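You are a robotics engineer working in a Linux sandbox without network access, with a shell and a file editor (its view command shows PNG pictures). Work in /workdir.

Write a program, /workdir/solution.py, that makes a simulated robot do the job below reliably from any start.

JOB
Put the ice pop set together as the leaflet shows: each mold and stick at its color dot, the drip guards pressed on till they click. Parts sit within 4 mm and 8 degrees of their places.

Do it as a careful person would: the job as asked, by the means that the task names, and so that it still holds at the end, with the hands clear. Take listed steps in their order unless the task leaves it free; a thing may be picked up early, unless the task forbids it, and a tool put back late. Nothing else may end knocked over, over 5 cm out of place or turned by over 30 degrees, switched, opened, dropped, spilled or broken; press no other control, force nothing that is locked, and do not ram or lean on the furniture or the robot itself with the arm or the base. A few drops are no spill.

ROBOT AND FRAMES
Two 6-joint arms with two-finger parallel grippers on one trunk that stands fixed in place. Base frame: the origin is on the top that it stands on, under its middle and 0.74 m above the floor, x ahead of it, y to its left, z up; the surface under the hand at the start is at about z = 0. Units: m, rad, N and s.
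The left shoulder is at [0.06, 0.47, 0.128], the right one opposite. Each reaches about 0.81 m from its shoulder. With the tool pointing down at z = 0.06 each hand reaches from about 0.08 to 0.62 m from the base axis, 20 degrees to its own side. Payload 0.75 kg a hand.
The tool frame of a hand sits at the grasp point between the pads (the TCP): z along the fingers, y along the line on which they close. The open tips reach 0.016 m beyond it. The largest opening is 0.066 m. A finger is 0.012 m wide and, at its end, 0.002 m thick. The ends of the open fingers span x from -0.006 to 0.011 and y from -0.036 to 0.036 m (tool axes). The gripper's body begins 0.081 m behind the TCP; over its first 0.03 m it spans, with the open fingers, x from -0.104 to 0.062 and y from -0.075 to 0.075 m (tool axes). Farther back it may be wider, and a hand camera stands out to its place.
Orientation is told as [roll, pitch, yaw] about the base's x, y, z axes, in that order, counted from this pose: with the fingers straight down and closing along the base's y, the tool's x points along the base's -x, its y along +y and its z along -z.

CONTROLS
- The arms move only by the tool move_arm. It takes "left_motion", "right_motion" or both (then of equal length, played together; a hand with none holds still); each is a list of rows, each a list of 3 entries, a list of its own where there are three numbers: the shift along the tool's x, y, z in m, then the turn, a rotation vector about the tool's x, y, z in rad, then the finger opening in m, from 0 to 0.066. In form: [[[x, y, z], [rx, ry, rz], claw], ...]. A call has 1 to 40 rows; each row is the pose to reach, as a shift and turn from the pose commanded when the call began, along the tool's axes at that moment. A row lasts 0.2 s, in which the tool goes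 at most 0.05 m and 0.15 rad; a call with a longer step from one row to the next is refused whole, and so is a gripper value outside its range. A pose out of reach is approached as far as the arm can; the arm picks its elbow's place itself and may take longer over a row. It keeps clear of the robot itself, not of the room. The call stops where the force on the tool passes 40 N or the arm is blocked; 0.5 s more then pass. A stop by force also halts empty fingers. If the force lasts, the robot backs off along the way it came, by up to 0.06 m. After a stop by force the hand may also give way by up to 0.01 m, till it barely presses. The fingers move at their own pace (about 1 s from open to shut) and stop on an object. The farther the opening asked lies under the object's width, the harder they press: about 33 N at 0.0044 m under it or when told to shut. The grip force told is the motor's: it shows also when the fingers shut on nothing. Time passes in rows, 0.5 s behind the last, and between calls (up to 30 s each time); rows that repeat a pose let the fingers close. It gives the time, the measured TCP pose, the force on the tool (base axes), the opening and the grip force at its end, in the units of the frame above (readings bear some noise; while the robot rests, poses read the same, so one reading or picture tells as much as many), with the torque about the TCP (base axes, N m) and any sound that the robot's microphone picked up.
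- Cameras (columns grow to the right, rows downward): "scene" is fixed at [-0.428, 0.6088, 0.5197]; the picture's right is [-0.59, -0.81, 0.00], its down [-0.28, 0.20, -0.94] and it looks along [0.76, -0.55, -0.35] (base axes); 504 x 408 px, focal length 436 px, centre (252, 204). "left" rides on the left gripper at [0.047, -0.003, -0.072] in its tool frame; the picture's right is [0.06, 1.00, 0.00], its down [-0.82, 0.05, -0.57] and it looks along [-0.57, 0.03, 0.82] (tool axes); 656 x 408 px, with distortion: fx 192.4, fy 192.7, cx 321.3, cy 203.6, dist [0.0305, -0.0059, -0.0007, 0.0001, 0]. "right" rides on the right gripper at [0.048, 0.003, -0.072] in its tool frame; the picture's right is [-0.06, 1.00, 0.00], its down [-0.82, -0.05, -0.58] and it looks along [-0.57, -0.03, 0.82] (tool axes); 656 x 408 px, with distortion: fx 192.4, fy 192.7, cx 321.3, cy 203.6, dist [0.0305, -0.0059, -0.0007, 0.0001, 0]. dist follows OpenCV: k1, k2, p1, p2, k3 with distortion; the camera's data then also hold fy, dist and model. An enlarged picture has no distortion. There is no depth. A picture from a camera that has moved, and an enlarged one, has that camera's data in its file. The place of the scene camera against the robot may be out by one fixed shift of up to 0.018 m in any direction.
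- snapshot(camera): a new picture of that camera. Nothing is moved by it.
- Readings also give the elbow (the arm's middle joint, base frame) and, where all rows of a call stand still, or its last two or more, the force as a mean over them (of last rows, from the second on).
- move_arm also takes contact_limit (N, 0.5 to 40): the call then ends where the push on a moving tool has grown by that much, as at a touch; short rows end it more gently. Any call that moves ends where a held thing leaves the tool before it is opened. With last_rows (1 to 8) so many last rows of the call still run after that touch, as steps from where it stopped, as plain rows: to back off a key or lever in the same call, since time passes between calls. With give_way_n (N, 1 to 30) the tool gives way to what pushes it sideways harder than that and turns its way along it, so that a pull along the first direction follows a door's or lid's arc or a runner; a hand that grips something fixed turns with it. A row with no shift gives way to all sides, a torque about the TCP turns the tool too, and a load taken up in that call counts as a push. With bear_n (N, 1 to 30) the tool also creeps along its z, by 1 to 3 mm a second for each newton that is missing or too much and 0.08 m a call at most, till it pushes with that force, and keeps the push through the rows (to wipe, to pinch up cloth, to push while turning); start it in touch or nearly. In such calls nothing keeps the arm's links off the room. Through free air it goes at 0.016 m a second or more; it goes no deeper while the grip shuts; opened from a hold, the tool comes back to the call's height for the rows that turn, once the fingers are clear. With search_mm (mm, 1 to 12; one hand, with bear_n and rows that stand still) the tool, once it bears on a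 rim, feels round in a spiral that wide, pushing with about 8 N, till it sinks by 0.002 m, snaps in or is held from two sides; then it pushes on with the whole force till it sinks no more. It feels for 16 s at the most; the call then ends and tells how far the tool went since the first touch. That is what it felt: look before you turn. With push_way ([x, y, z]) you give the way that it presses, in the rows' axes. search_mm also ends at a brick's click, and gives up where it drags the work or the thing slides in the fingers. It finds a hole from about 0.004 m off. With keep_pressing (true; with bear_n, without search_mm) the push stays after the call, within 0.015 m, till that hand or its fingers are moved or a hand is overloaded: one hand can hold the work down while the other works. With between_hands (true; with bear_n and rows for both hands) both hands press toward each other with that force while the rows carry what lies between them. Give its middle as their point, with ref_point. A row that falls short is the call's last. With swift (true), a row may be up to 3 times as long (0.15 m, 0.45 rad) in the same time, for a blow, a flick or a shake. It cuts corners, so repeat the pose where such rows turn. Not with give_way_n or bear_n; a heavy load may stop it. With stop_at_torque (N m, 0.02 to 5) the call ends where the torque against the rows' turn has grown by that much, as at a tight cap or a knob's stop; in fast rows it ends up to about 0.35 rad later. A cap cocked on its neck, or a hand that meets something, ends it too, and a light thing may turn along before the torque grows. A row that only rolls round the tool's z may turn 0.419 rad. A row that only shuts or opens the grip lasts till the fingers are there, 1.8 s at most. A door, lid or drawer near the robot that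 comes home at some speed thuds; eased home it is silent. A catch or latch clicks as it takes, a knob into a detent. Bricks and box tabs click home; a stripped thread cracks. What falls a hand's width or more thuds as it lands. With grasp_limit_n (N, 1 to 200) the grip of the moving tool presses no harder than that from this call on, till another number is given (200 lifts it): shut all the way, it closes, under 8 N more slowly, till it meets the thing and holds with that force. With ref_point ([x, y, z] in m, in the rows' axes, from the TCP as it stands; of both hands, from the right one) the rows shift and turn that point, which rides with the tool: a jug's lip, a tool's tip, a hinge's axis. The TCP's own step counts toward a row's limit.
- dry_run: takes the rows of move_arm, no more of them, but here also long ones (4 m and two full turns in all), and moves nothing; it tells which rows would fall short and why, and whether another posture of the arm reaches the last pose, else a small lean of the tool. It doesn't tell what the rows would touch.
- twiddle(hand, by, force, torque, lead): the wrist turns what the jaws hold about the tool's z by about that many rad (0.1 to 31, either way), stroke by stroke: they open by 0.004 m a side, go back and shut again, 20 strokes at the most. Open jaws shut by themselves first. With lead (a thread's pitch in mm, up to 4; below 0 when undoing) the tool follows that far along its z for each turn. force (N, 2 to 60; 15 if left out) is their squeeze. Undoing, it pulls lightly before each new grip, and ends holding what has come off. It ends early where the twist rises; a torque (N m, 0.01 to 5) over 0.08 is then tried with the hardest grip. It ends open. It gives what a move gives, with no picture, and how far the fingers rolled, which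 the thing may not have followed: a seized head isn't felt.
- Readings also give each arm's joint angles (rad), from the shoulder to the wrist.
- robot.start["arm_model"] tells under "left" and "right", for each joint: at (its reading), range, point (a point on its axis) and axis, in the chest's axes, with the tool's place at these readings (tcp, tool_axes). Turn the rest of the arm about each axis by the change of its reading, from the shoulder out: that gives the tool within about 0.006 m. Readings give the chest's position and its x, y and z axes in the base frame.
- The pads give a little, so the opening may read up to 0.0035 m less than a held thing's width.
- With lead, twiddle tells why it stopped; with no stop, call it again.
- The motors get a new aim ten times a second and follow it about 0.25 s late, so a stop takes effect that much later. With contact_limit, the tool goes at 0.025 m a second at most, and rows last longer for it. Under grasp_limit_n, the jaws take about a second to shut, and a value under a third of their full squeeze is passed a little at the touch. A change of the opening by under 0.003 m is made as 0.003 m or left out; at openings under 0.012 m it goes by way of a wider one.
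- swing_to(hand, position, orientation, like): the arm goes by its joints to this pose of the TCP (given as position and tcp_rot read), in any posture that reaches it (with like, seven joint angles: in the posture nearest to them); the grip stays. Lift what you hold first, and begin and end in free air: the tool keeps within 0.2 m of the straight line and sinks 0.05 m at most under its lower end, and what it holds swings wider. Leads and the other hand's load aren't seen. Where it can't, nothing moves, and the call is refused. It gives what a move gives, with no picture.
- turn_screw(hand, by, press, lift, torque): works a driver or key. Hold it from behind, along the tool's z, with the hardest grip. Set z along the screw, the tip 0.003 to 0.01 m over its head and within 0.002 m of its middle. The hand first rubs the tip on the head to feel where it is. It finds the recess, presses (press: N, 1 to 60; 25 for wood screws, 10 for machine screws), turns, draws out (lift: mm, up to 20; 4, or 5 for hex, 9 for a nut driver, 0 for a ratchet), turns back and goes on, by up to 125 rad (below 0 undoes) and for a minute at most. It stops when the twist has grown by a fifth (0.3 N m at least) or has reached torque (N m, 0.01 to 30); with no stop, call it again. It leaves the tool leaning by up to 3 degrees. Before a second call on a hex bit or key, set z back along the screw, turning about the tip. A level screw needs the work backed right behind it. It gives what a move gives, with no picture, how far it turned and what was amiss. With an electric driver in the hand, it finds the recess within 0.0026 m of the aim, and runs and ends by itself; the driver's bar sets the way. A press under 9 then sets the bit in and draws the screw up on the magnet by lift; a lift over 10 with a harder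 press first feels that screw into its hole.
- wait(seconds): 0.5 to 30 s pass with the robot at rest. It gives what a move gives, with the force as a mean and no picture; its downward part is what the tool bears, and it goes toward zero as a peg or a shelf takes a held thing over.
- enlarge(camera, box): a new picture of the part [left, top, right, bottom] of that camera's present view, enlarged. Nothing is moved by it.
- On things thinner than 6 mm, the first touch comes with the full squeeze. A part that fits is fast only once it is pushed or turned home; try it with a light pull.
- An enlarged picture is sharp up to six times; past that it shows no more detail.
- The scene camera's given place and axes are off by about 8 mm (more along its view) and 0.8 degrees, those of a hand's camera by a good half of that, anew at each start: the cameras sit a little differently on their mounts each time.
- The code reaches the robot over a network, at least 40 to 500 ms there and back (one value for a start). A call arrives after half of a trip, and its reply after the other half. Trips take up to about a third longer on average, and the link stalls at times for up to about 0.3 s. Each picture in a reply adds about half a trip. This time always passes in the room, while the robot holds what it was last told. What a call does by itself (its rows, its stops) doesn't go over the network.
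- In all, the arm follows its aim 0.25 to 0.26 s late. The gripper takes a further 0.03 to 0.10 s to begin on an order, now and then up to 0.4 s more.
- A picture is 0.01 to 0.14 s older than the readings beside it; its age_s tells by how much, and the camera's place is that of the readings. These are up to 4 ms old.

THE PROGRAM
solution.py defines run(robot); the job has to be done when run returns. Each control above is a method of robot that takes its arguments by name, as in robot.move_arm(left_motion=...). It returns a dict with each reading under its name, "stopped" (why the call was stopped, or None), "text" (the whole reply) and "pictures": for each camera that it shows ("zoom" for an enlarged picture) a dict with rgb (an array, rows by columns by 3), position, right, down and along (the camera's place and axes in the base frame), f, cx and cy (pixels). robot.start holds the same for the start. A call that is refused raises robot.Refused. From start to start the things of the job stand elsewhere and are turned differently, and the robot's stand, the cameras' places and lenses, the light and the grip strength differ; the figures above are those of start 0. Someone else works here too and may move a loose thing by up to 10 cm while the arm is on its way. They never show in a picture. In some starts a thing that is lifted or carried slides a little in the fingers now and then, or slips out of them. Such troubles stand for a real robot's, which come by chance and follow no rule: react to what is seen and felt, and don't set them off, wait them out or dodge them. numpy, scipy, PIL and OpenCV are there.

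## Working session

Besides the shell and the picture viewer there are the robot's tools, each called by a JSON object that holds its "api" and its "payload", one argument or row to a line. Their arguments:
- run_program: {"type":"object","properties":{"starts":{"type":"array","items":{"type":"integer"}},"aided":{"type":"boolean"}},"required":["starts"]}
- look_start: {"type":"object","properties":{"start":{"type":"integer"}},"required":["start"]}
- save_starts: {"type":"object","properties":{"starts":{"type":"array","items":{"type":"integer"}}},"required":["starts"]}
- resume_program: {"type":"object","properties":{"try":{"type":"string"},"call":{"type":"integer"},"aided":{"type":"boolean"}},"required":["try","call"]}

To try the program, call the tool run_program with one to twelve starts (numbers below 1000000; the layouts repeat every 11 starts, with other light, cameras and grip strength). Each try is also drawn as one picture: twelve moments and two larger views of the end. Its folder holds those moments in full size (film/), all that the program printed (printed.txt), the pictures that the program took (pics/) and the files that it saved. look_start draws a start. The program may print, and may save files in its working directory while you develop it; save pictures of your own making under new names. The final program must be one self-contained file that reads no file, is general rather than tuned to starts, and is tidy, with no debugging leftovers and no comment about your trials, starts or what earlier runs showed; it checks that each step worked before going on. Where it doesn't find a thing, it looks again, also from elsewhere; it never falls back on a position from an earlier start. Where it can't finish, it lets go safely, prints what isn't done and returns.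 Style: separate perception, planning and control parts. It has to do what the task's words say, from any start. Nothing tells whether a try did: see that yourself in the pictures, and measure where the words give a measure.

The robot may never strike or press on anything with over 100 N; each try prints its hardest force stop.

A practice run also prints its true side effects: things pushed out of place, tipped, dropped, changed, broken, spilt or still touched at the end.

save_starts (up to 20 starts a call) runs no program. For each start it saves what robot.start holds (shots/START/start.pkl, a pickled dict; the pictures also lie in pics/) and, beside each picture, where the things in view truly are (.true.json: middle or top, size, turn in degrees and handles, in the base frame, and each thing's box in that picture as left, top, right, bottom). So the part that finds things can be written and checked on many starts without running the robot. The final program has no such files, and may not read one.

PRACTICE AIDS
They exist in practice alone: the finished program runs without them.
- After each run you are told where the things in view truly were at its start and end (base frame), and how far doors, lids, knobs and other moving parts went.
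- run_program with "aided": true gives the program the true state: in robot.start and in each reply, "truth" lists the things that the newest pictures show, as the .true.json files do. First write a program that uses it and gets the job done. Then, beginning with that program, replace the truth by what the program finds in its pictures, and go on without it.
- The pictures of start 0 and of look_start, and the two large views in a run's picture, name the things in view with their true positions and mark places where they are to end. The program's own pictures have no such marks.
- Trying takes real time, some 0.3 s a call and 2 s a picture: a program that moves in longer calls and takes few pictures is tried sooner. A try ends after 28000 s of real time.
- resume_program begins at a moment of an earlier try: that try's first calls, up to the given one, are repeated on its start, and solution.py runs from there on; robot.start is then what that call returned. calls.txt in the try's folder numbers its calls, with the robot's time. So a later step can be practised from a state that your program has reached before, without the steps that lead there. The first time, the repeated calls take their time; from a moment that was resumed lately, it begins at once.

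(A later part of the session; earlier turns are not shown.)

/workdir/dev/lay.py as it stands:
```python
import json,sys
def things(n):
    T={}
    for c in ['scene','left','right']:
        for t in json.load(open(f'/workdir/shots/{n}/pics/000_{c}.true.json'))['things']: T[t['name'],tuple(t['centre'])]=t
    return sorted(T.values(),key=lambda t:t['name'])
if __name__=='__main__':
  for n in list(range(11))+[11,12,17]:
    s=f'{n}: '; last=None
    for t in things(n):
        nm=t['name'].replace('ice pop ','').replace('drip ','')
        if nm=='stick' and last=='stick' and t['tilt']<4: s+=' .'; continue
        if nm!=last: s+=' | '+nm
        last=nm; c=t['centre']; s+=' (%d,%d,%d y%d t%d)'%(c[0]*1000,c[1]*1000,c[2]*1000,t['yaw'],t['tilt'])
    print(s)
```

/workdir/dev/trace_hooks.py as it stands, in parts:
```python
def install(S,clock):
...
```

```bash
cd /workdir; cat build.py dev/all.sh dev/trace_hooks.py dev/record.py; wc -l dev/sim.py; cat dev/t38.py dev/t40.py dev/t30.py
```

```text
import glob,sys
parts=[open(f).read().rstrip('\n') for f in sorted(glob.glob('/workdir/src/*.py'))]
text='\n\n\n'.join(parts)+'\n'
open('/workdir/dev/sol.py','w').write(text)
if len(sys.argv)>1 and sys.argv[1]=='final': open('/workdir/solution.py','w').write(text)
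elif len(sys.argv)>1:
    extra=''.join(open(f).read()+'\n' for f in sys.argv[1:] if f!='dev')
    open('/workdir/solution.py','w').write(text+'\n\n'+extra+'\n\n'+open('/workdir/dev/record.py').read())
print(len(text.splitlines()),'lines')
#!/bin/bash
# all.sh tag "options" starts...
export OMP_NUM_THREADS=1 OPENBLAS_NUM_THREADS=1; tag=$1; opt=$2; shift; shift; mkdir -p out
printf '%s\n' "$@" | xargs -P 2 -I{} sh -c "timeout 900 python sim.py {} $opt > out/$tag{}.txt 2>&1"
for n in "$@"; do echo "== $n"; grep -E "Trouble|RESULT|Not done|Error|SLIPS|MOVED" out/$tag$n.txt | sed 's/np.float64//g' | cut -c1-200 | uniq -c | tail -8; done
def install(S,clock):
    import numpy as np, time
    G=S if isinstance(S,dict) else vars(S)
    def wrap(owner,name,text):
        old=owner[name] if isinstance(owner,dict) else getattr(owner,name)
        def new(*a,**k):
            t=time.time(); r=old(*a,**k); m=text(r,*a,**k)
            if m: print('%4.0f'%clock(),m,'(%.1fs)'%(time.time()-t) if time.time()-t>1.5 and name not in('calibrate','map_table','lower','press') else '',flush=True)
            return r
        if isinstance(owner,dict): owner[name]=new
        else: setattr(owner,name,new)
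    mm=lambda v:' '.join('%.0f'%(1000*x) for x in v); mm1=lambda v:' '.join('%.1f'%(1000*x) for x in v)
    tilt=lambda p:np.degrees(np.arccos(np.clip(p[2,2],-1,1)))
    fq=lambda f:'q%.2f f%.2f a%.2f%s n%.0f'%(f.quality,f.filled,f.agreement,' c%.2f'%f.covered if f.covered else '',f.support)
    d=G['describe']
    wrap(G['Scout'],'map_table',lambda r,s:'mapped %d views'%len(s.views))
    wrap(G['Finder'],'identify',lambda r,s,sup,spot:'identify %s at %s: %s tilt %.0f %s views %d'%(d(s.shape,s.colour),mm(spot),mm(r.pose[:3,3]),tilt(r.pose),fq(r),len(s.views)))
    wrap(G,'sight_stand',lambda r,*a,**k:'  stand '+fq(r))
    wrap(G,'calibrate',lambda r,c,s:len(s)%7==0 and '  misfits '+' '.join('%.1f'%x.misfit for x in s))
    wrap(G['Planner'],'next_transfer',lambda r,s,shape:r and 'plan %s slot %d %s w%.0f grasp-tilt %.0f cost %.1f %s'%(d(shape,r.part.colour),r.slot,r.side,r.width*1000,180-tilt(r.grasp),r.cost,'via '+mm(r.rest.pose[:3,3]) if r.rest else ''))
    def change(a,b): t=G['to_twist'](G['invert'](a)@b); return mm1(t[:3])+' deg '+' '.join('%.1f'%x for x in np.degrees(t[3:]))
    wrap(G,'fit_in_hand',lambda r,v,p,*a:'  in hand %s d %s'%(fq(r),change(p.pose,r.pose)))
    wrap(G,'refit',lambda r,p,*a,**k:'  refit %s %s d %s'%(d(p.shape,p.colour),fq(r),change(p.pose,r.pose)))
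    wrap(G['Arm'],'press',lambda r,s,m:'  press %s %s force %s'%(s.side,r,s.read('wrist_force')))
    wrap(G['Arm'],'grip',lambda r,s,o:None)
import pickle as _pickle, time as _time, traceback as _tb
class _Recorder:
    def __init__(s,robot):
        s._r=robot; s.start=robot.start; s.Refused=robot.Refused; s.log=[('start',{},s._strip(robot.start))]; s.t0=_time.time(); s.spent=0; s.truth=robot.start.get('truth'); s.notes=[]
    def _strip(s,r):
        r=dict(r); r['pictures']={c:{k:v for k,v in p.items() if k!='rgb'} for c,p in r.get('pictures',{}).items()}; return r
    def __getattr__(s,name):
        def call(**k):
            t=_time.time()
            try: r=getattr(s._r,name)(**k)
            except s.Refused as e:
                s.log.append((name,k,str(e))); raise
            finally: s.spent+=_time.time()-t
            s.log.append((name,k,s._strip(r)))
            if r.get('truth'): s.truth=r['truth']
            return r
        return call
_run=run
def run(robot):
    global REC
    REC=rec=_Recorder(robot)
    try: _run(rec)
    finally:
        _pickle.dump(rec.log,open('log.pkl','wb'))
        if rec.notes: _pickle.dump(rec.notes,open('notes.pkl','wb'))
        print('calls',len(rec.log),'real %.0f s'%(_time.time()-rec.t0),'in calls %.0f s'%rec.spent)
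168 dev/sim.py
import pickle,re,numpy as np
from sol import *
N=pickle.load(open('/workdir/runs/020_start0/notes.pkl','rb')); last=None
G=type('G',(),dict(gaps=lambda s,p:np.ones(p.shape[:-1])))()
for h,key,T,op,txt in N:
    cal=Calibration(h,np.eye(4),None); A=Surroundings(cal,[],G); sp=hand_spheres(op)
    m=re.search(r'\(row (\d+): ([^;]*); short by ([\d.]+)',txt); J=cal.joints(T); c=A.clearance(np.nan_to_num(J),sp); room=joint_room(J); r=length(T[:,:2,3]-((.06,-.47) if key[0]=='base' else 0))
    mine=np.argmax((c<0)|(room<0)) if ((c<0)|(room<0)).any() else 33; k=int(m[1])-7 if m else 33
    if key[:2]!=last: print('\n',*key[:2],end=': '); last=key[:2]
    print('%s: %.0f/%.0f%s'%(','.join(map(str,key[2:])),r[max(k,0)]*1000+(float(m[3])*1000 if m else 0),r[mine]*1000,({'the arm would meet the robot\'s body':'b'}.get(m[2],'?'+m[2][:25])+'!'*(k<=0)) if m else '-'+txt[:20]),end='  ')
import pickle,re,numpy as np
from sol import *
N=pickle.load(open('/workdir/runs/019_start0/notes.pkl','rb'))
cal=Calibration('right',np.eye(4),None); G=type('G',(),dict(gaps=lambda s,p:np.ones(p.shape[:-1])))(); A=Surroundings(cal,[],G); sp=hand_spheres(.048); sp2=sp[sp[:,2]<-.05]; last=None
for z,lean,head,roll,T,txt in N:
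    m=re.search(r'\(row (\d+): ([^;]*); short by ([\d.]+)',txt); J=cal.joints(T); c=A.clearance(np.nan_to_num(J),sp2); room=joint_room(J); r=T[:,0,3]-.06
    mine=np.argmax((c<0)|(room<0)) if ((c<0)|(room<0)).any() else 38; k=int(m[1])-1 if m else 38
    if (z,lean,head)!=last: print('\n',z,lean,head,end=': '); last=(z,lean,head)
    if 'body' in m[2]: print('%d: %.0f/%.0f'%(roll,(r[k]+float(m[3]))*1000,r[mine]*1000),end='  ')
print({s.name:[len(g[1]) for g in GRASPS[s]] for s in STEPS})
import sim,sol as S,numpy as np,pickle,sys
from sol import *
s=sim.Sim(int(sys.argv[1])); job=S.Job(s); job.scout.map_table(); job.scout.find(STAND,WHITE); job.scout.calibrate(); job.scout.take_stock((MOLD,STICK,GUARD),0)
for p in job.scene.parts:
    if p.shape is GUARD and p.pose[2,2]<.95:
        print(p.pose)
        for side in ['right']:
          for width,grasps,costs in GRASPS[GUARD]:
            c=job.planner.pick_costs(side,p,p.pose[None],width,grasps,costs)[0]; print(side,width,np.sort(c)[:5].round(2))
            T=p.pose@grasps; cal=job.planner.calibrations[side]; A=job.planner.surroundings(side,p); sp=hand_spheres(opening_for(width))
            W=np.stack([T,T@shift(z=-APPROACH),shift(z=.03)@T],1); J=cal.joints(W); ok=(joint_room(J).min(1)>0)&(lowest_point(T,sp)>0)&(T[:,2,2]<-.4)
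            H=place_points(T[ok],sp[:,:3]); 
            print(np.c_[np.degrees(np.arccos(-T[ok,2,2])),joint_room(J[ok]).min(1),lowest_point(T[ok],sp)*1000,A.clearance(J[ok],sp)*1000,(A.ground.gaps(H)-sp[:,3]).min(1)*1000,A.block_gaps(H,sp[:,3])*1000,c[ok]].round(2))
```

```bash
cd /workdir; cat dev/sim.py; cat dev/rl.py
```

```text
"""offline stand-in: kinematics with play, ray-cast pictures, collision reports. usage: sim.py start [key=value...]"""
import pickle, sys, time, numpy as np, cv2, sol as S
from sol import shift, turn, invert, X, Y, Z, MM, DEG, place_points, length
from lay import things
from scipy.spatial import ConvexHull
from scipy.spatial.transform import Rotation
np.set_printoptions(precision=3,suppress=True,linewidth=170)
class Refused(Exception): pass
RGB={S.WHITE:(215,215,212),S.RED:(190,35,35),S.ORANGE:(235,120,30),S.GREEN:(60,160,50),S.BLUE:(35,100,200),S.WOOD:(200,155,100),S.DARK:(22,22,22)}
def planes(c): return np.unique(ConvexHull(c).equations.round(6),axis=0)
def bcorners(b): return np.vstack([S.rounded_outline(b.half[0],b.half[1],max(b.radius,1e-4),z,3) for z in(-b.half[2],b.half[2])])
def inrect(p,hx,hy,r): 
    x,y=np.abs(p[:,0])-hx+r,np.abs(p[:,1])-hy+r; return np.hypot(np.maximum(x,0),np.maximum(y,0))<=r
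class Sim:
    Refused=Refused
    def __init__(s,n,seed=0,move=0,slip=0,slide=0,jitter=0):
        s.rng=rng=np.random.default_rng(n+1000*seed); s.opt=dict(move=move,slip=slip,slide=slide)
        st=pickle.load(open(f'/workdir/shots/{n%11}/start.pkl','rb')); s.r={k:v for k,v in st.items() if k!='pictures'}; s.start=st
        s.room=shift(-.115,-.18)@turn(Z,41*DEG) if n%11==6 else np.eye(4); T=things(n%11); s.parts=[]; s.fixed=[]; s.dots=[S.RED,S.ORANGE,S.GREEN,S.BLUE]
        if n%11==6: T.append(dict(name='mold board',centre=[-.02,.168,.012],yaw=-49,tilt=0))
        cols={k:list(rng.permutation(s.dots)) for k in('mold','stick')}
        for t in T:
            nm=t['name'].split()[-1]; c=np.array(t['centre']); P=shift(*c)@turn(Z,t['yaw']*DEG); F=shift(*c[:2])@turn(Z,t['yaw']*DEG)
            if nm=='stand':
                if jitter: P=shift(*rng.normal(0,.01,2))@P@turn(Z,rng.uniform(-.3,.3)+np.pi*rng.integers(2))
                s.stand=S.Part(S.STAND,S.WHITE,P); s.parts.append(s.stand)
            elif nm=='mold':
                O=[P@turn(X if 0.02<c[2]<.024 and t['tilt']==88 else Y,t['tilt']*DEG*g) for g in rng.permutation([-1,1])]
                if 60<t['tilt']<85: b=[np.array(u['centre']) for u in T if ('stand' if n%11==10 else 'mold board') in u['name']][0]; O.sort(key=lambda o:o[:2,2]@(c-b)[:2])
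                s.parts.append(S.Part(S.MOLD,cols[nm].pop(),O[0]))
            elif nm=='guard':
                b=[np.array(u['centre']) for u in T if 'stick board' in u['name']][0]
                s.parts.append(S.Part(S.GUARD,S.WHITE,max((P@turn(Y if t['tilt']>25 else X,t['tilt']*DEG*g) for g in (-1,1)),key=lambda o:o[:2,2]@(c-b)[:2])))
            elif nm=='stick': s.parts.append(S.Part(S.STICK,cols[nm].pop(),P)); s.fixed.append((S.Block(F@shift(z=.0215),(.013,.013,.0215)),S.WOOD))
            elif nm=='leaflet': s.leaflet=(F,np.array([(x,y,z) for x in(-.21,.21) for y,z in((-.0965,0),(.0965,0),(0,.265))]))
            elif t['name']=='mold board':
                s.fixed+=[(S.Block(F@shift(z=.004),(.085,.105,.004),.01),S.WOOD)]+[(S.Block(F@h,(.0175,.0285,.012)),S.WOOD) for h in S.MOLD_HOLDERS]
            else: s.fixed.append((S.Block(F@shift(z=.004),(.12,.1,.004),.01),S.WOOD))
        s.fixed+=[(b,S.DARK) for b in S.FIXED_BLOCKS]; s.solids=[(b.pose,bcorners(b),planes(bcorners(b)),c) for b,c in s.fixed]+[(*s.leaflet,planes(s.leaflet[1]),S.WHITE)]
        s.cmd={}; s.q={}; s.cal={}; s.open={}; s.held={}; s.slack={}
        for h in S.SIDES:
            s.cmd[h]=S.make_pose(Rotation.from_euler('xyz',s.r[h+'_tcp_rot']).as_matrix(),s.r[h+'_position'])@S.POINTING_DOWN
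            s.q[h]=np.array(s.r[h+'_joint angles'])[[0,1,3,4,5,6]]*S.JOINT_SIGNS[h]; s.slack[h]=s.q[h].copy(); s.open[h]=.066; s.held[h]=None
            s.cal[h]=S.Calibration(h,invert(s.cmd[h])@S.camera_pose(st['pictures'][h]),None,rng.normal(0,.8,18)*S.Calibration.SPREAD*np.r_[[1]*12,[.3]*6])
        s.clock=0; s.pics=0; s.calls=0; s.hits={}; s.clicked=set(); s.force={h:0 for h in S.SIDES}; s.moved=0; s.spent=0; s.last=[]
    def say(s,*a): print('   [sim %4.0f]'%s.clock,*a)
    def reply(s,**k):
        for h in S.SIDES:
            q=s.q[h]; T=S.tool_pose(h,q); s.r[h+'_joint angles']=list(np.insert(q*S.JOINT_SIGNS[h],2,0).round(3)); s.r[h+'_position']=list(T[:3,3].round(4)); s.r[h+'_tcp_rot']=list(Rotation.from_matrix((T@S.POINTING_DOWN)[:3,:3]).as_euler('xyz'))
            s.r[h+'_opening']=s.open[h]; s.r[h+'_wrist_force']=[0,0,s.force[h]+4]
        s.calls+=1; s.clock+=.8; return {**s.r,'text':'','stopped':None,**k}
    def swing_to(s,hand,position,orientation,like):
        s.cmd[hand]=S.make_pose(Rotation.from_euler('xyz',orientation).as_matrix(),position)@S.POINTING_DOWN; s.drive(hand,s.cmd[hand]); return s.reply()
    def drive(s,h,T):
        c=S.solve_joints(h,T)
        if not np.all((c>np.array([-3.05,-1.81,.03,-3.05,-1.83,-3.05]))&(c<np.array([3.05,1.22,3.1,3.05,2.199,3.05]))): return False
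        if min(b.distance(place_points(T,S.OPEN_FINGERS)).min() for b in S.KEEP_OUT[:2])<-.004: return False
        g=S.gravity_load(h,s.q[h]); half=1e-3*(np.array([2.4,8,6,1.7,2.2,3])+np.array([0,1.5,0,0,0,0])*np.abs(g)); c=c-1e-3*(np.array([0,-2,-3,0,1,0])+np.array([0,-3.6,0,-14,-2,0])*g)
        s.slack[h]=np.clip(s.slack[h],c-half,c+half); s.q[h]=s.slack[h]+s.rng.normal(0,2e-4,6); s.force[h]=0; return True
    def tool(s,h): return s.cal[h].tool(s.q[h])
    def hit(s,what,d):
        if d<-.0003 and d<s.hits.get(what,0)-.001: s.say('HIT',what,'%.1f mm'%(d*1000))
        s.hits[what]=min(d,s.hits.get(what,0))
    def collide(s,h):
        T=s.tool(h); sp=S.hand_spheres(s.open[h]); H=place_points(T,sp[:,:3]); held=s.held[h] and s.held[h][0]; sets=[('hand',H)]
        if held: held.pose=T@s.held[h][1]; sets.append(('load',place_points(held.pose,np.vstack([held.shape.filling,held.shape.corners[::4]]))))
        o=[x for x in S.SIDES if x!=h][0]; heard=''
        for nm,P in sets:
            s.hit(f'{h} {nm} table',P[:,2].min()); s.hit(f'{h} {nm} wall',(.81-place_points(invert(s.room),P)[:,0]).min())
            L=s.solids[-1]; s.hit(f'{h} {nm} leaflet',(place_points(invert(L[0]),P)@L[2][:,:3].T+L[2][:,3]).max(1).min())
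            for i,b in enumerate([b for b,c in s.fixed]+S.arm_blocks(s.cal[o],s.q[o])):
                if nm=='load' and length(held.pose[:2,3]-s.held[h][2][:2])<.004: continue
                if length(b.pose[:3,3]-T[:3,3])<.3+length(b.half): s.hit(f'{h} {nm} block{i}',b.distance(P).min())
            for p in s.parts:
                if p is held or length(p.pose[:3,3]-T[:3,3])>.3: continue
                Q=place_points(invert(p.pose),P)
                if nm=='load':
                    if p.shape is S.STAND and held.shape is S.MOLD: Q=Q[~np.any([inrect(Q-(x,S.SLOT_Y,0),.012,.023,.002) for x in S.SLOT_X],0)]
                    if p.shape is S.MOLD: Q=Q[~inrect(Q,.012,.023,.002)]
                    if p.shape is S.GUARD: Q=Q[~(inrect(Q,.0027,.0072,1e-4)|(inrect(Q,.0156,.0266,.004)&(Q[:,2]>.0005)))]
                elif p.shape is S.GUARD and not held and s.open[h]<.015:
                    ins=inrect(Q,.0156,.0266,.004); d=S.TRAY_FLOOR-Q[ins,2].min(initial=1); Q=Q[~ins]
                    if d>0:
                        J=S.jacobian(h,s.q[h],(S.tool_pose(h,s.q[h])@S.TIPS)[:3,3])[2]; F=d/(J@(J/S.Arm.STIFFNESS)); s.q[h]=s.q[h]+J/S.Arm.STIFFNESS*F; s.force[h]=F
                        if F>22 and p not in s.clicked: s.clicked.add(p); heard='snap'; p.pose=shift(z=-.001)@p.pose
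                        return heard
                if len(Q): s.hit(f'{h} {nm} {S.describe(p.shape,p.colour)}',min((Q@pl[:,:3].T+pl[:,3]).max(1).min() for pl in p.shape.planes))
        return heard
    def seat(s,p):
        for x in S.SLOT_X:
            T=s.stand.pose@shift(x,S.SLOT_Y,{S.MOLD:.0395,S.GUARD:.0875,S.STICK:.076}[p.shape])
            if length(T[:2,3]-p.pose[:2,3])<.008 and p.pose[2,2]>.9 and p.pose[2,3]-T[2,3]<.04: return T
    def fall(s,p,scatter):
        for k in range(200):
            axis,ang=S.STEPS[p.shape].rests[s.rng.integers(len(S.STEPS[p.shape].rests))] if p.shape is not S.GUARD else (X,180*s.rng.integers(2))
            P=shift(*(p.pose[:2,3]+s.rng.normal(0,scatter+.0005*k,2)))@turn(Z,s.rng.uniform(0,7))@p.shape.resting(turn(axis,ang*DEG)); C=place_points(P,np.vstack([p.shape.corners,p.shape.filling]))
            if all(b.distance(C).min()>.003 for b in [b for b,c in s.fixed]+[b for o in s.parts if o is not p for b in o.blocks()]) and place_points(invert(s.leaflet[0]),C)[:,1].max()<-.1+(np.abs(place_points(invert(s.leaflet[0]),C)[:,0]).min()>.22): p.pose=P; return
    def fingers(s,h,want):
        if s.held[h]:
            if want>s.open[h]+.003:
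                p=s.held[h][0]; s.held[h]=None; T=s.seat(p); s.open[h]=want
                if T is not None: d=invert(T)@p.pose; s.say('seated',S.describe(p.shape,p.colour),(d[:3,3]*1000).round(1),'tilt %.1f'%np.degrees(np.arccos(min(1,d[2,2])))); p.pose=T@shift(d[0,3],d[1,3])@turn(Z,S.heading_of(d))
                else: low=place_points(p.pose,p.shape.corners)[:,2].min(); s.say('rested',S.describe(p.shape,p.colour),p.pose[:3,3],'low %.1f tilt %.0f'%(low*1000,np.degrees(np.arccos(min(1,p.pose[2,2]))))); p.pose=shift(z=-low)@p.pose
            return
        if want<s.open[h]:
            T=s.tool(h)
            for p in s.parts[0:]:
                if p.shape is S.STAND: continue
                L=invert(T)@p.pose; B=place_points(invert(L),np.stack(S.combinations(np.linspace(-.003,.01,5),np.linspace(-.5,.5,67)*s.open[h],[.008,.012,.015]),-1))
                ins=np.any([(B@pl[:,:3].T+pl[:,3]).max(1)<0 for pl in p.shape.planes],0)
                if ins.any():
                    y=place_points(L,B[ins])[:,1]; w=np.ptp(y)
                    if want<w:
                        k=np.argmax(np.abs(L[1,:3])); a=L[:3,k]*np.sign(L[1,k]); fix=S.from_twist(np.r_[0,0,0,np.cross(a,[0,1,0])]); off=(y.max()+y.min())/2
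                        s.held[h]=(p,S.PAD@fix@shift(0,-off)@invert(S.PAD)@L,p.pose[:3,3].copy()); s.open[h]=w; s.say(h,'grips',S.describe(p.shape,p.colour),p.pose[:3,3],'w %.0f off %.1f lean %.0f'%(w*1000,off*1000,np.degrees(np.arccos(-T[2,2])))); return
        s.open[h]=float(np.clip(want,s.open[h]-.015,s.open[h]+.015)) if s.stepwise else want
    def move_arm(s,**k):
        t0=time.time(); h=[h for h in S.SIDES if h+'_motion' in k][0]; rows=k[h+'_motion']; assert 0<len(rows)<=40; base=s.cmd[h]; out={}; s.stepwise=len(rows)>1
        for r in rows:
            T=base@S.from_twist(r[0]+r[1]); d,a=S.apart(s.cmd[h],T); assert d<=.05 and a<=.15 and 0<=r[2]<=.066,(d,a,r); s.cmd[h]=T; s.clock+=.2
            if not s.drive(h,T): out['text']='short by'; s.say('short'); break
            s.fingers(h,r[2]); out['heard']=s.collide(h) or out.get('heard')
            if s.held[h] and d>.003 and s.held[h][0].pose[2,3]>s.held[h][2][2]+.03:
                p,L,c=s.held[h]
                if s.rng.random()<s.opt['slide'] and s.seat(p) is None: s.held[h]=(p,shift(z=-0)@S.PAD@shift(s.rng.normal(0,.001),0,abs(s.rng.normal(0,.002)))@turn(Y,s.rng.normal(0,.1))@invert(S.PAD)@L,c); s.say('slides')
                if s.rng.random()<s.opt['slip']: s.held[h]=None; s.fall(p,.02); s.open[h]=0; s.say('SLIPS',S.describe(p.shape,p.colour),p.pose[:3,3]); out['stopped']='left the tool'; break
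            if not s.held[h] and s.moved<s.opt['move']:
                for p in s.parts:
                    if p.shape is not S.STAND and length(p.pose[:3,3]-s.tool(h)[:3,3])<.09 and s.seat(p) is None and p.shape is not S.STICK and s.rng.random()<.1: s.moved+=1; s.fall(p,.05); s.say('MOVED',S.describe(p.shape,p.colour),p.pose[:3,3])
        s.spent+=time.time()-t0; return s.reply(**out)
    def enlarge(s,camera,box):
        t0=time.time(); h=camera; k=656/(box[2]-box[0]); f=192.4*k; cx,cy=(321.3-box[0])*k,(203.6-box[1])*k; C=s.cal[h].camera(s.q[h]); o=C[:3,3]
        u,v=np.meshgrid((np.arange(656)+.5-cx)/f,(np.arange(408)+.5-cy)/f); D=(np.stack([u,v,np.ones_like(u)],-1)@C[:3,:3].T).astype(np.float32)
        with np.errstate(all='ignore'):
            depth=np.where(D[...,2]<0,-o[2]/D[...,2],9); R=invert(s.room); P=(o+D*depth[...,None])@R[:3,:3].T+R[:3,3]; top=(np.abs(P[...,0]-.28)<.4)&(np.abs(P[...,1])<.625)
            im=np.where(top[...,None],(135,158,143),(170,150,125)).astype(np.float32); depth=np.where(top,depth,9); im[(P[...,0]>.81)]=(175,168,160)
            fing=[(s.tool(h),c,planes(c),S.DARK,None) for c in(S.finger_corners(s.open[h],g) for g in(-1,1))]
            for T,c,pl,col,sh in [(*x,None) for x in s.solids]+fing+[(p.pose,c,pl,p.colour,(p.shape,i)) for p in s.parts for i,(c,pl) in enumerate(zip(p.shape.pieces,p.shape.planes))]:
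                q=place_points(invert(C)@T,c)
                if q[:,2].max()<.003: continue
                px=f*q[:,:2]/np.maximum(q[:,2:],.003)+(cx,cy); x0,y0=np.clip(px.min(0)-1,0,(656,408)).astype(int); x1,y1=np.clip(px.max(0)+2,0,(656,408)).astype(int)
                if x1<=x0 or y1<=y0: continue
                d=D[y0:y1,x0:x1]@T[:3,:3].astype(np.float32); e=(o-T[:3,3])@T[:3,:3]; den=d@pl[:,:3].T.astype(np.float32); t=-(pl[:,:3]@e+pl[:,3]).astype(np.float32)/den
                tin=np.where(den<0,t,-9); i=tin.argmax(-1); tin=tin.max(-1); m=(tin<np.where(den>0,t,9).min(-1))&(tin>0)&(tin<depth[y0:y1,x0:x1])
                n=pl[i[m],:3]; colr=np.array(RGB[col],float)*(.68+.32*(n@T[:3,:3].T@np.array([.4,.3,.86])))[:,None]; p=e+d[m]*tin[m][:,None]; up=n[:,2]>.99
                if sh and sh[0] is S.STAND:
                    colr*=.85
                    for x,dc in zip(S.SLOT_X,s.dots): colr[up&inrect(p-(x,S.SLOT_Y,0),.012,.023,.0045)]*=.5; colr[up&inrect(p-(x,S.DOT_Y,0),.0078,.0078,.0078)]=RGB[dc]
                if sh and sh[0] is S.MOLD: colr[up&inrect(p,.012,.023,.0035)]*=.4
                if sh==(S.GUARD,0):
                    w=up&inrect(p,.0156,.0266,.0044); p2=p+d[m]*(-.0076/d[m][:,2:]); fl=inrect(p2,.0154,.0265,.0044); colr[w&~fl]*=.7; colr[w&fl]*=.88; colr[w&inrect(p2,.0027,.0072,.0005)]*=.3
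                im[y0:y1,x0:x1][m]=colr; depth[y0:y1,x0:x1][m]=tin[m]
        im=np.clip(cv2.GaussianBlur(im,(0,0),.8)+s.rng.normal(0,1.5,im.shape),0,255).astype(np.uint8); N=S.tool_pose(h,s.q[h])@s.cal[h].mount
        s.pics+=1; s.clock+=2.3; s.last=s.last[-11:]+[im]; s.spent+=time.time()-t0
        return dict(pictures=dict(zoom=dict(rgb=im,f=f,cx=cx,cy=cy,position=N[:3,3],right=N[:3,0],down=N[:3,1],along=N[:3,2])))
    def report(s):
        good=0
        for p in s.parts:
            if p.shape is not S.STAND and s.seat(p) is not None and S.sits(p.pose,s.seat(p),.004,8*DEG):
                i=np.argmin(np.abs(S.SLOT_X-(invert(s.stand.pose)@p.pose)[0,3])); good+=(p in s.clicked) if p.shape is S.GUARD else p.colour==s.dots[i]
        return 'RESULT good %d/12 clock %.0f pics %d calls %d hits %s'%(good,s.clock,s.pics,s.calls,{k:round(v*1000,1) for k,v in s.hits.items() if v<-.0003})
if __name__=='__main__':
    import trace_hooks
    sim=Sim(int(sys.argv[1]),**{a.split('=')[0]:eval(a.split('=')[1]) for a in sys.argv[2:]}); t=time.time(); trace_hooks.install(S,lambda:sim.clock)
    try: S.run(sim)
    finally:
        print(sim.report(),'real %.0f s (sim %.0f)'%(time.time()-t,sim.spent)); from plot import grid
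        grid([cv2.resize(i,None,fx=.55,fy=.55) for i in sim.last],4,'/workdir/pics/sim.png')
import pickle, numpy as np, cv2, os, glob, sol as S
np.set_printoptions(precision=3,suppress=True,linewidth=170)
def load(run):
    L=pickle.load(open(f'/workdir/runs/{run}/log.pkl','rb'))
    files=sorted((f for f in glob.glob(f'/workdir/runs/{run}/pics/*.png') if not os.path.basename(f).startswith('000_')),key=lambda f:int(os.path.basename(f).split('_')[0])); it=iter(files)
    for i,(n,k,r) in enumerate(L):
        if isinstance(r,dict):
            for c,p in r.get('pictures',{}).items(): p['file']=f'/workdir/runs/{run}/pics/000_{c}.png' if i==0 else next(it)
    return L
def picture(run,L,i,cam=None):
    ps=L[i][2]['pictures']; cam=cam or list(ps)[0]; p=dict(ps[cam])
    p['rgb']=np.ascontiguousarray(cv2.imread(p['file'])[...,::-1]); return p
def pinhole(p):
    if 'dist' not in p: return p
    K=np.array([[p['f'],0,p['cx']-.5],[0,p['fy'],p['cy']-.5],[0,0,1]]); f=p['f']*1.25
    K2=np.array([[f,0,327.5],[0,f,f*1.02-.5],[0,0,1]])
    m=cv2.initUndistortRectifyMap(K,np.array(p['dist']),None,K2,(656,408),cv2.CV_32FC1)
    q={k:v for k,v in p.items() if k not in('dist','fy')}; q.update(rgb=cv2.remap(p['rgb'],*m,cv2.INTER_CUBIC,borderMode=cv2.BORDER_REPLICATE),f=f,cx=328,cy=f*1.02); return q
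from scipy.spatial.transform import Rotation
def readpose(r,h): return S.make_pose(Rotation.from_euler('xyz',r[h+'_tcp_rot']).as_matrix(),r[h+'_position'])@S.POINTING_DOWN
def joints_of(r,h):
    a=S.Arm.__new__(S.Arm); a.side=h; a.link=type('L',(),dict(readings=r)); return a.joints()
def dataset(run,byread=True):
    L=load(run); st=L[0][2]; cal={h:S.Calibration(h,S.invert(readpose(st,h))@S.camera_pose(st['pictures'][h]),S.Palette()) for h in S.SIDES}; V=[]; last=st; truth={}
    for i,(n,k,r) in enumerate(L):
        if not isinstance(r,dict): continue
        if 'left_position' in r: last=r
        for t in r.get('truth') or []: truth[t['name'],tuple(t['centre'])]=t
        if n in('snapshot','enlarge') and k['camera']!='scene':
            h=k['camera']; p=pinhole(picture(run,L,i)); v=S.View(p,cal[h],joints_of(last,h) if byread else S.solve_joints(h,S.camera_pose(p)@S.invert(cal[h].mount)),last[h+'_opening']); v.zoom=n=='enlarge'; v.index=i; v.side=h; V.append(v)
    return cal,V,list(truth.values())
def draw(v,items,scale=1,crop=None,mask=True):
    im=v.rgb.copy()
    if mask:
        c,_=cv2.findContours(v.free,cv2.RETR_LIST,cv2.CHAIN_APPROX_NONE); cv2.drawContours(im,c,-1,(0,255,255),1)
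    im=cv2.resize(im,None,fx=scale,fy=scale,interpolation=cv2.INTER_CUBIC); allu=[]
    for sh,T in items:
        tc=S.invert(v.camera)@T; i,o=sh.edges_seen(S.invert(tc)[:3,3]); u=(v.pixels(S.place_points(tc,sh.points[i]))+.5)*scale-.5; allu.append(u)
        for a in u:
            if np.abs(a).max()<1e4: cv2.circle(im,tuple(np.round(a*16).astype(int)),14,(255,0,255),-1,cv2.LINE_AA,4)
    if crop:
        u=np.vstack(allu); c=((u.min(0)+u.max(0))/2).astype(int); w,h=crop; x=int(np.clip(c[0]-w//2,0,max(0,im.shape[1]-w))); y=int(np.clip(c[1]-h//2,0,max(0,im.shape[0]-h))); im=im[y:y+h,x:x+w]
    return np.ascontiguousarray(im)
def text(im,t): cv2.putText(im,t,(4,14),0,.45,(0,0,0),3); cv2.putText(im,t,(4,14),0,.45,(255,255,0),1); return im
def calibrated_dataset(run):
    cal,V,truth=dataset(run,False); e=pickle.load(open(f'/workdir/runs/{run}/notes.pkl','rb'))[-1]
    for h in cal: cal[h].adopt(e[h])
    for v in V: v.update()
    return cal,V,truth
LC=np.array([(0,0,0),(40,40,40),(255,0,255),(90,160,130),(170,130,60),(255,255,255),(255,0,0),(255,140,0),(0,255,0),(0,80,255)],np.uint8)
def survey_dataset(run):
    cal,V,truth=dataset(run,False); e,T=pickle.load(open(f'/workdir/dev/cal_{run}.pkl','rb'))
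    for h in cal: cal[h].adopt(e[h])
    for v in V: v.update()
    st=[t for t in truth if t['name']=='ice pop stand'][0]
    return cal,V,truth,T,T@S.invert(S.shift(*st['centre'])@S.turn(2,st['yaw']*S.DEG))
def mapimage(scene,scale=3):
    g=scene.ground; im=np.zeros(g.bare.shape+(3,),np.uint8); im[g.inward>0]=(120,120,120); im[g.bare>0]=(90,170,130); im[g.tall<0]=(255,80,80); im[(g.tall<0)&(g.inward<0)]=(90,0,0)
    im[S.cells_under(g.boards,0)]=(190,150,80); im[S.cells_under([b for b in S.FIXED_BLOCKS if b.pose[2,3]<.1],0)]=0
    for p in scene.parts: im[S.cells_under(p.blocks(),0)]=LC[p.colour]
    return cv2.resize(np.ascontiguousarray(im[::-1,::-1][20:230,30:330]),None,fx=scale,fy=scale,interpolation=cv2.INTER_NEAREST)
def both(v,*a):
    import copy
    w=copy.copy(v); w.rgb=LC[v.labels]; return [draw(v,*a),draw(w,*a)]
```

```bash
cd /workdir; ls runs/020_start0 runs/016_start0 | head -30; export OMP_NUM_THREADS=1 OPENBLAS_NUM_THREADS=1; python build.py; cd dev; timeout 560 ./all.sh a "" 2 5; python lay.py | head -150
```

```text
runs/016_start0:
calls.txt
film
film.png
log.pkl
notes.pkl
pics
printed.txt
solution.py

runs/020_start0:
calls.txt
film
film.png
log.pkl
notes.pkl
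pics
printed.txt
solution.py
1974 lines
== 2
      1 RESULT good 12/12 clock 1024 pics 102 calls 284 hits {'right load table': (-1.5)} real 108 s (sim 19)
== 5
      1 RESULT good 12/12 clock 1084 pics 108 calls 311 hits {'right load drip guard': (-3.8)} real 112 s (sim 21)
0:  | guard (262,-239,17 y-179 t0) (245,-319,17 y-90 t0) (285,-392,17 y-124 t0) (201,-481,13 y-109 t35) | mold (472,300,12 y-170 t88) (216,189,53 y94 t0) (352,158,53 y-90 t0) (275,279,53 y-139 t0) | stand (239,-45,9 y107 t0) | stick (350,-318,64 y-90 t1) . . . | leaflet (554,-396,133 y-89 t0) | mold board (300,200,12 y-90 t0) | stick board (295,-350,22 y-90 t0)
1:  | guard (252,-253,17 y-91 t0) (251,-315,17 y-91 t0) (250,-377,17 y-91 t0) (215,-460,17 y-64 t0) | mold (367,343,12 y-92 t88) (128,93,12 y-162 t88) (304,122,53 y87 t0) (123,218,12 y12 t88) | stand (220,-49,9 y155 t0) | stick (356,-315,64 y-91 t1) . . . | leaflet (578,-444,133 y-89 t0) | mold board (295,197,12 y-88 t0) | stick board (300,-347,22 y-91 t0)
2:  | guard (305,-218,15 y-174 t18) (262,-313,17 y-92 t0) (217,-388,17 y167 t0) (230,-470,15 y-121 t22) | mold (402,286,53 y-115 t0) (257,151,53 y-86 t0) (361,69,12 y-91 t88) (301,271,53 y-178 t0) | stand (212,-47,9 y18 t0) | stick (367,-316,64 y-92 t1) . . . | leaflet (576,-462,133 y-87 t0) | mold board (305,197,12 y-86 t0) | stick board (311,-346,22 y-92 t0)
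3:  | guard (244,-200,17 y-82 t0) (253,-261,17 y-82 t0) (262,-322,17 y-82 t0) (211,-407,12 y-166 t31) | mold (352,292,53 y-90 t0) (203,200,53 y169 t0) (401,183,53 y142 t0) (285,332,53 y71 t0) | stand (226,-1,9 y-164 t0) | stick (357,-245,64 y-82 t1) . . . | leaflet (566,-409,133 y-94 t0) | mold board (300,250,12 y-90 t0) | stick board (307,-285,22 y-82 t0)
4:  | guard (245,-257,17 y-90 t0) (245,-319,17 y-90 t0) (234,-375,17 y102 t0) (245,-443,17 y-90 t0) | mold (272,276,53 y-153 t0) (238,81,26 y106 t68) (344,153,53 y-82 t0) (192,205,53 y-90 t0) | stand (269,-61,9 y106 t0) | stick (350,-318,64 y-90 t1) . . . | leaflet (570,-455,133 y-87 t0) | mold board (279,221,12 y-76 t0) | stick board (295,-350,22 y-90 t0)
5:  | guard (255,-251,17 y-90 t0) (255,-313,17 y-90 t0) (255,-375,17 y-90 t0) (195,-466,13 y-3 t31) | mold (380,284,53 y110 t0) (197,130,53 y179 t0) (321,42,12 y-86 t88) (234,208,53 y-104 t0) | stand (215,-132,9 y178 t0) | stick (360,-311,64 y-90 t1) . . . | leaflet (548,-417,133 y-95 t0) | mold board (300,200,12 y-90 t0) | stick board (305,-344,22 y-90 t0)
6:  | guard (206,-225,17 y-169 t0) (279,-259,17 y-49 t0) (319,-306,17 y-49 t0) (360,-353,17 y-49 t0) | mold (-118,321,12 y-56 t88) (50,48,23 y46 t88) (126,137,12 y-24 t88) (-137,127,53 y-44 t0) | stand (98,-107,9 y-119 t0) | stick (358,-190,64 y-49 t1) . . . | leaflet (549,-99,133 y-48 t0) | stick board (337,-250,22 y-49 t0)
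7:  | guard (261,-240,17 y-94 t0) (223,-310,17 y-89 t0) (194,-377,14 y-35 t19) (283,-448,17 y-86 t0) | mold (268,360,12 y-58 t88) (246,204,53 y65 t0) (356,124,53 y99 t0) (207,270,53 y-45 t0) | stand (214,-45,9 y88 t0) | stick (362,-307,64 y-94 t1) . . . | leaflet (574,-399,133 y-90 t0) | mold board (300,200,12 y-90 t0) | stick board (305,-336,22 y-94 t0)
8:  | guard (288,-217,12 y95 t27) (244,-322,17 y-86 t0) (248,-383,17 y-86 t0) (222,-450,17 y74 t0) | mold (401,336,12 y71 t88) (204,142,53 y62 t0) (346,37,23 y-14 t88) (268,290,53 y-97 t0) | stand (225,-63,9 y-2 t0) | stick (348,-313,64 y-86 t1) . . . | leaflet (546,-445,133 y-92 t0) | mold board (315,203,12 y-97 t0) | stick board (296,-349,22 y-86 t0)
9:  | guard (194,-250,14 y91 t16) (250,-314,17 y-93 t0) (223,-380,17 y-86 t0) (240,-463,17 y-11 t0) | mold (477,217,23 y-84 t88) (250,117,53 y-89 t0) (358,46,12 y86 t88) (301,362,23 y-3 t88) | stand (216,-113,9 y162 t0) | stick (355,-319,64 y-93 t1) . . . | leaflet (546,-428,133 y-92 t0) | mold board (300,200,12 y-90 t0) | stick board (298,-348,22 y-93 t0)
10:  | guard (206,-253,17 y-90 t0) (244,-329,17 y-90 t0) (244,-391,17 y-90 t0) (200,-463,17 y109 t0) | mold (314,271,53 y-85 t0) (127,190,12 y-10 t88) (325,43,23 y-138 t78) (183,345,12 y101 t88) | stand (215,-88,9 y-143 t0) | stick (349,-328,64 y-90 t1) . . . | leaflet (541,-405,133 y-83 t0) | mold board (300,200,12 y-90 t0) | stick board (294,-360,22 y-90 t0)
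11:  | guard (262,-239,17 y-179 t0) (245,-319,17 y-90 t0) (285,-392,17 y-124 t0) (201,-481,13 y-109 t35) | mold (472,300,12 y-170 t88) (216,189,53 y94 t0) (352,158,53 y-90 t0) (275,279,53 y-139 t0) | stand (239,-45,9 y107 t0) | stick (350,-318,64 y-90 t1) . . . | leaflet (554,-396,133 y-89 t0) | mold board (300,200,12 y-90 t0) | stick board (295,-350,22 y-90 t0)
12:  | guard (252,-253,17 y-91 t0) (251,-315,17 y-91 t0) (250,-377,17 y-91 t0) (215,-460,17 y-64 t0) | mold (367,343,12 y-92 t88) (128,93,12 y-162 t88) (304,122,53 y87 t0) (123,218,12 y12 t88) | stand (220,-49,9 y155 t0) | stick (356,-315,64 y-91 t1) . . . | leaflet (578,-444,133 y-89 t0) | mold board (295,197,12 y-88 t0) | stick board (300,-347,22 y-91 t0)
17:  | guard (206,-225,17 y-169 t0) (279,-259,17 y-49 t0) (319,-306,17 y-49 t0) (360,-353,17 y-49 t0) | mold (-118,321,12 y-56 t88) (50,48,23 y46 t88) (126,137,12 y-24 t88) (-137,127,53 y-44 t0) | stand (98,-107,9 y-119 t0) | stick (358,-190,64 y-49 t1) . . . | leaflet (549,-99,133 y-48 t0) | stick board (337,-250,22 y-49 t0)
```

```bash
cd /workdir; cat > dev/x_trace.py <<'EOF'
def _clock():
    for n,k,r in REC.log[::-1]:
        if isinstance(r,dict) and 'clock' in r: return r['clock']
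    return 0
_run0=run
def run(robot):
    install(globals(),_clock)
    _run0(robot)
EOF
sed -i "s/if m: print('%4.0f'%clock(),m,/if m: print('%4.0f'%clock()+(' #%d'%(len(G['REC'].log)-1) if 'REC' in G else ''),m,/" dev/trace_hooks.py
cat > mk.sh <<'EOF'
#!/bin/bash
# traced dev build
cd /workdir; python build.py dev dev/trace_hooks.py dev/x_trace.py "$@"
EOF
chmod +x mk.sh; ./mk.sh
```

```text
1974 lines
```

{"api": "run_program", "payload": {
  "starts": [4],
  "aided": true
}}

```text
start 4: the program ran to its end; ended at 858 s after 378 calls; force stops 0; side effects: none; picture: runs/021_start4/film.png
truly, at the start (base frame, m): ice pop stand middle [0.269, -0.061, 0.009], turned 106.0 degrees; ice pop mold middle [0.272, 0.276, 0.053], turned -153.0 degrees; ice pop stick middle [0.35, -0.318, 0.064], turned -90.0 degrees; ice pop mold middle [0.238, 0.081, 0.026], turned 106.0 degrees; ice pop stick middle [0.35, -0.444, 0.064], turned -90.0 degrees; ice pop mold middle [0.344, 0.153, 0.053], turned -82.0 degrees; ice pop stick middle [0.35, -0.256, 0.064], turned -90.0 degrees; ice pop mold middle [0.192, 0.205, 0.053], turned -90.0 degrees; ice pop stick middle [0.35, -0.382, 0.064], turned -90.0 degrees; drip guard middle [0.245, -0.257, 0.017], turned -90.0 degrees; drip guard middle [0.245, -0.319, 0.017], turned -90.0 degrees; drip guard middle [0.234, -0.375, 0.017], turned 102.0 degrees; drip guard middle [0.245, -0.443, 0.017], turned -90.0 degrees; mold board middle [0.279, 0.221, 0.012], turned -76.0 degrees; stick board middle [0.295, -0.35, 0.022], turned -90.0 degrees; leaflet middle [0.57, -0.455, 0.133], turned -87.0 degrees
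truly, at the end (base frame, m): ice pop stand middle [0.27, -0.062, 0.009], turned 106.0 degrees; ice pop mold middle [0.288, -0.153, 0.049], turned -74.0 degrees; ice pop stick middle [0.35, -0.318, 0.064], turned -90.0 degrees; ice pop mold middle [0.271, -0.093, 0.049], turned -74.0 degrees; ice pop stick middle [0.35, -0.444, 0.064], turned -90.0 degrees; ice pop mold middle [0.254, -0.034, 0.049], turned -74.0 degrees; ice pop stick middle [0.35, -0.256, 0.064], turned -90.0 degrees; ice pop mold middle [0.22, 0.021, 0.044], turned -74.0 degrees; ice pop stick middle [0.04, -0.036, 0.005], turned -139.0 degrees; drip guard middle [0.179, 0.009, 0.063], turned -74.0 degrees; drip guard middle [0.271, -0.093, 0.096], turned -74.0 degrees; drip guard middle [0.288, -0.153, 0.096], turned 106.0 degrees; drip guard middle [0.254, -0.034, 0.096], turned 106.0 degrees; stick board middle [0.295, -0.35, 0.022], turned -90.0 degrees; mold board middle [0.279, 0.221, 0.012], turned -76.0 degrees; leaflet middle [0.57, -0.455, 0.133], turned -87.0 degrees
1 deg -0.0 -0.0 0.2 
 768 #322   refit drip guard q0.89 f0.97 a0.60 n130 d -0.3 -0.4 0.5 deg 0.0 -0.0 -0.3 
 775 #327   press right True force [ 2.   1.9 17.9] 
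 778 #328 plan blue stick slot 3 right w10 grasp-tilt 15 cost 0.5  
 784 #330   refit blue stick q0.78 f0.89 a0.67 n50 d 0.1 -0.6 -0.9 deg -0.5 -0.5 1.6 
 800 #338   in hand q0.88 f0.98 a0.67 n34 d 0.2 -5.2 -1.3 deg -5.8 -0.1 -0.5 
 800 #338   refit stand q0.90 f0.89 a0.43 n243 d 0.3 -0.1 -0.1 deg -0.0 0.3 -0.1 
 800 #338   refit drip guard q0.76 f0.99 a0.53 n163 d -0.1 0.5 -0.4 deg -0.2 -0.0 -0.0 
Trouble: the part does not go in.
 822 #349   in hand q0.85 f0.98 a0.68 n12 d 0.2 -21.7 -1.9 deg -37.5 -0.3 0.1 
 822 #349   refit stand q0.86 f0.93 a0.50 n226 d 0.1 -1.2 -0.0 deg -0.0 0.1 -0.5 
 822 #349   refit drip guard q0.39 f0.72 a0.25 n82 d 1.4 3.4 0.2 deg 0.0 -0.0 -0.4 
Trouble: the drip guard is not where it was.
Trouble: there is no place for the blue stick as it is held.
Trouble: there is no place for the blue stick as it is held.
Trouble: there is no place for the blue stick as it is held.
Trouble: there is no place for the blue stick as it is held.
Trouble: there is no place for the blue stick as it is held.
Trouble: there is no place for the blue stick as it is held.
Trouble: there is no place for the blue stick as it is held.
Trouble: there is no place for the blue stick as it is held.
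Trouble: there is no place for the blue stick as it is held.
Trouble: there is no place for the blue stick as it is held.
Trouble: there is no place for the blue stick as it is held.
Trouble: there is no place for the blue stick as it is held.
Trouble: there is no place for the blue stick as it is held.
Trouble: there is no place for the blue stick as it is held.
Trouble: there is no place for the blue stick as it is held.
Trouble: there is no place for the blue stick as it is held.
Trouble: there is no place for the blue stick as it is held.
Trouble: there is no place for the blue stick as it is held.
Trouble: there is no place for the blue stick as it is held.
Trouble: there is no place for the blue stick as it is held.
Trouble: there is no place for the blue stick as it is held.
Trouble: there is no place for the blue stick as it is held.
Trouble: there is no place for the blue stick as it is held.
Not done: no drip guard sits at the blue dot; no stick sits at the red dot; no stick sits at the orange dot; no stick sits at the green dot; no stick sits at the blue dot.
calls 379 real 1258 s in calls 1126 s
```

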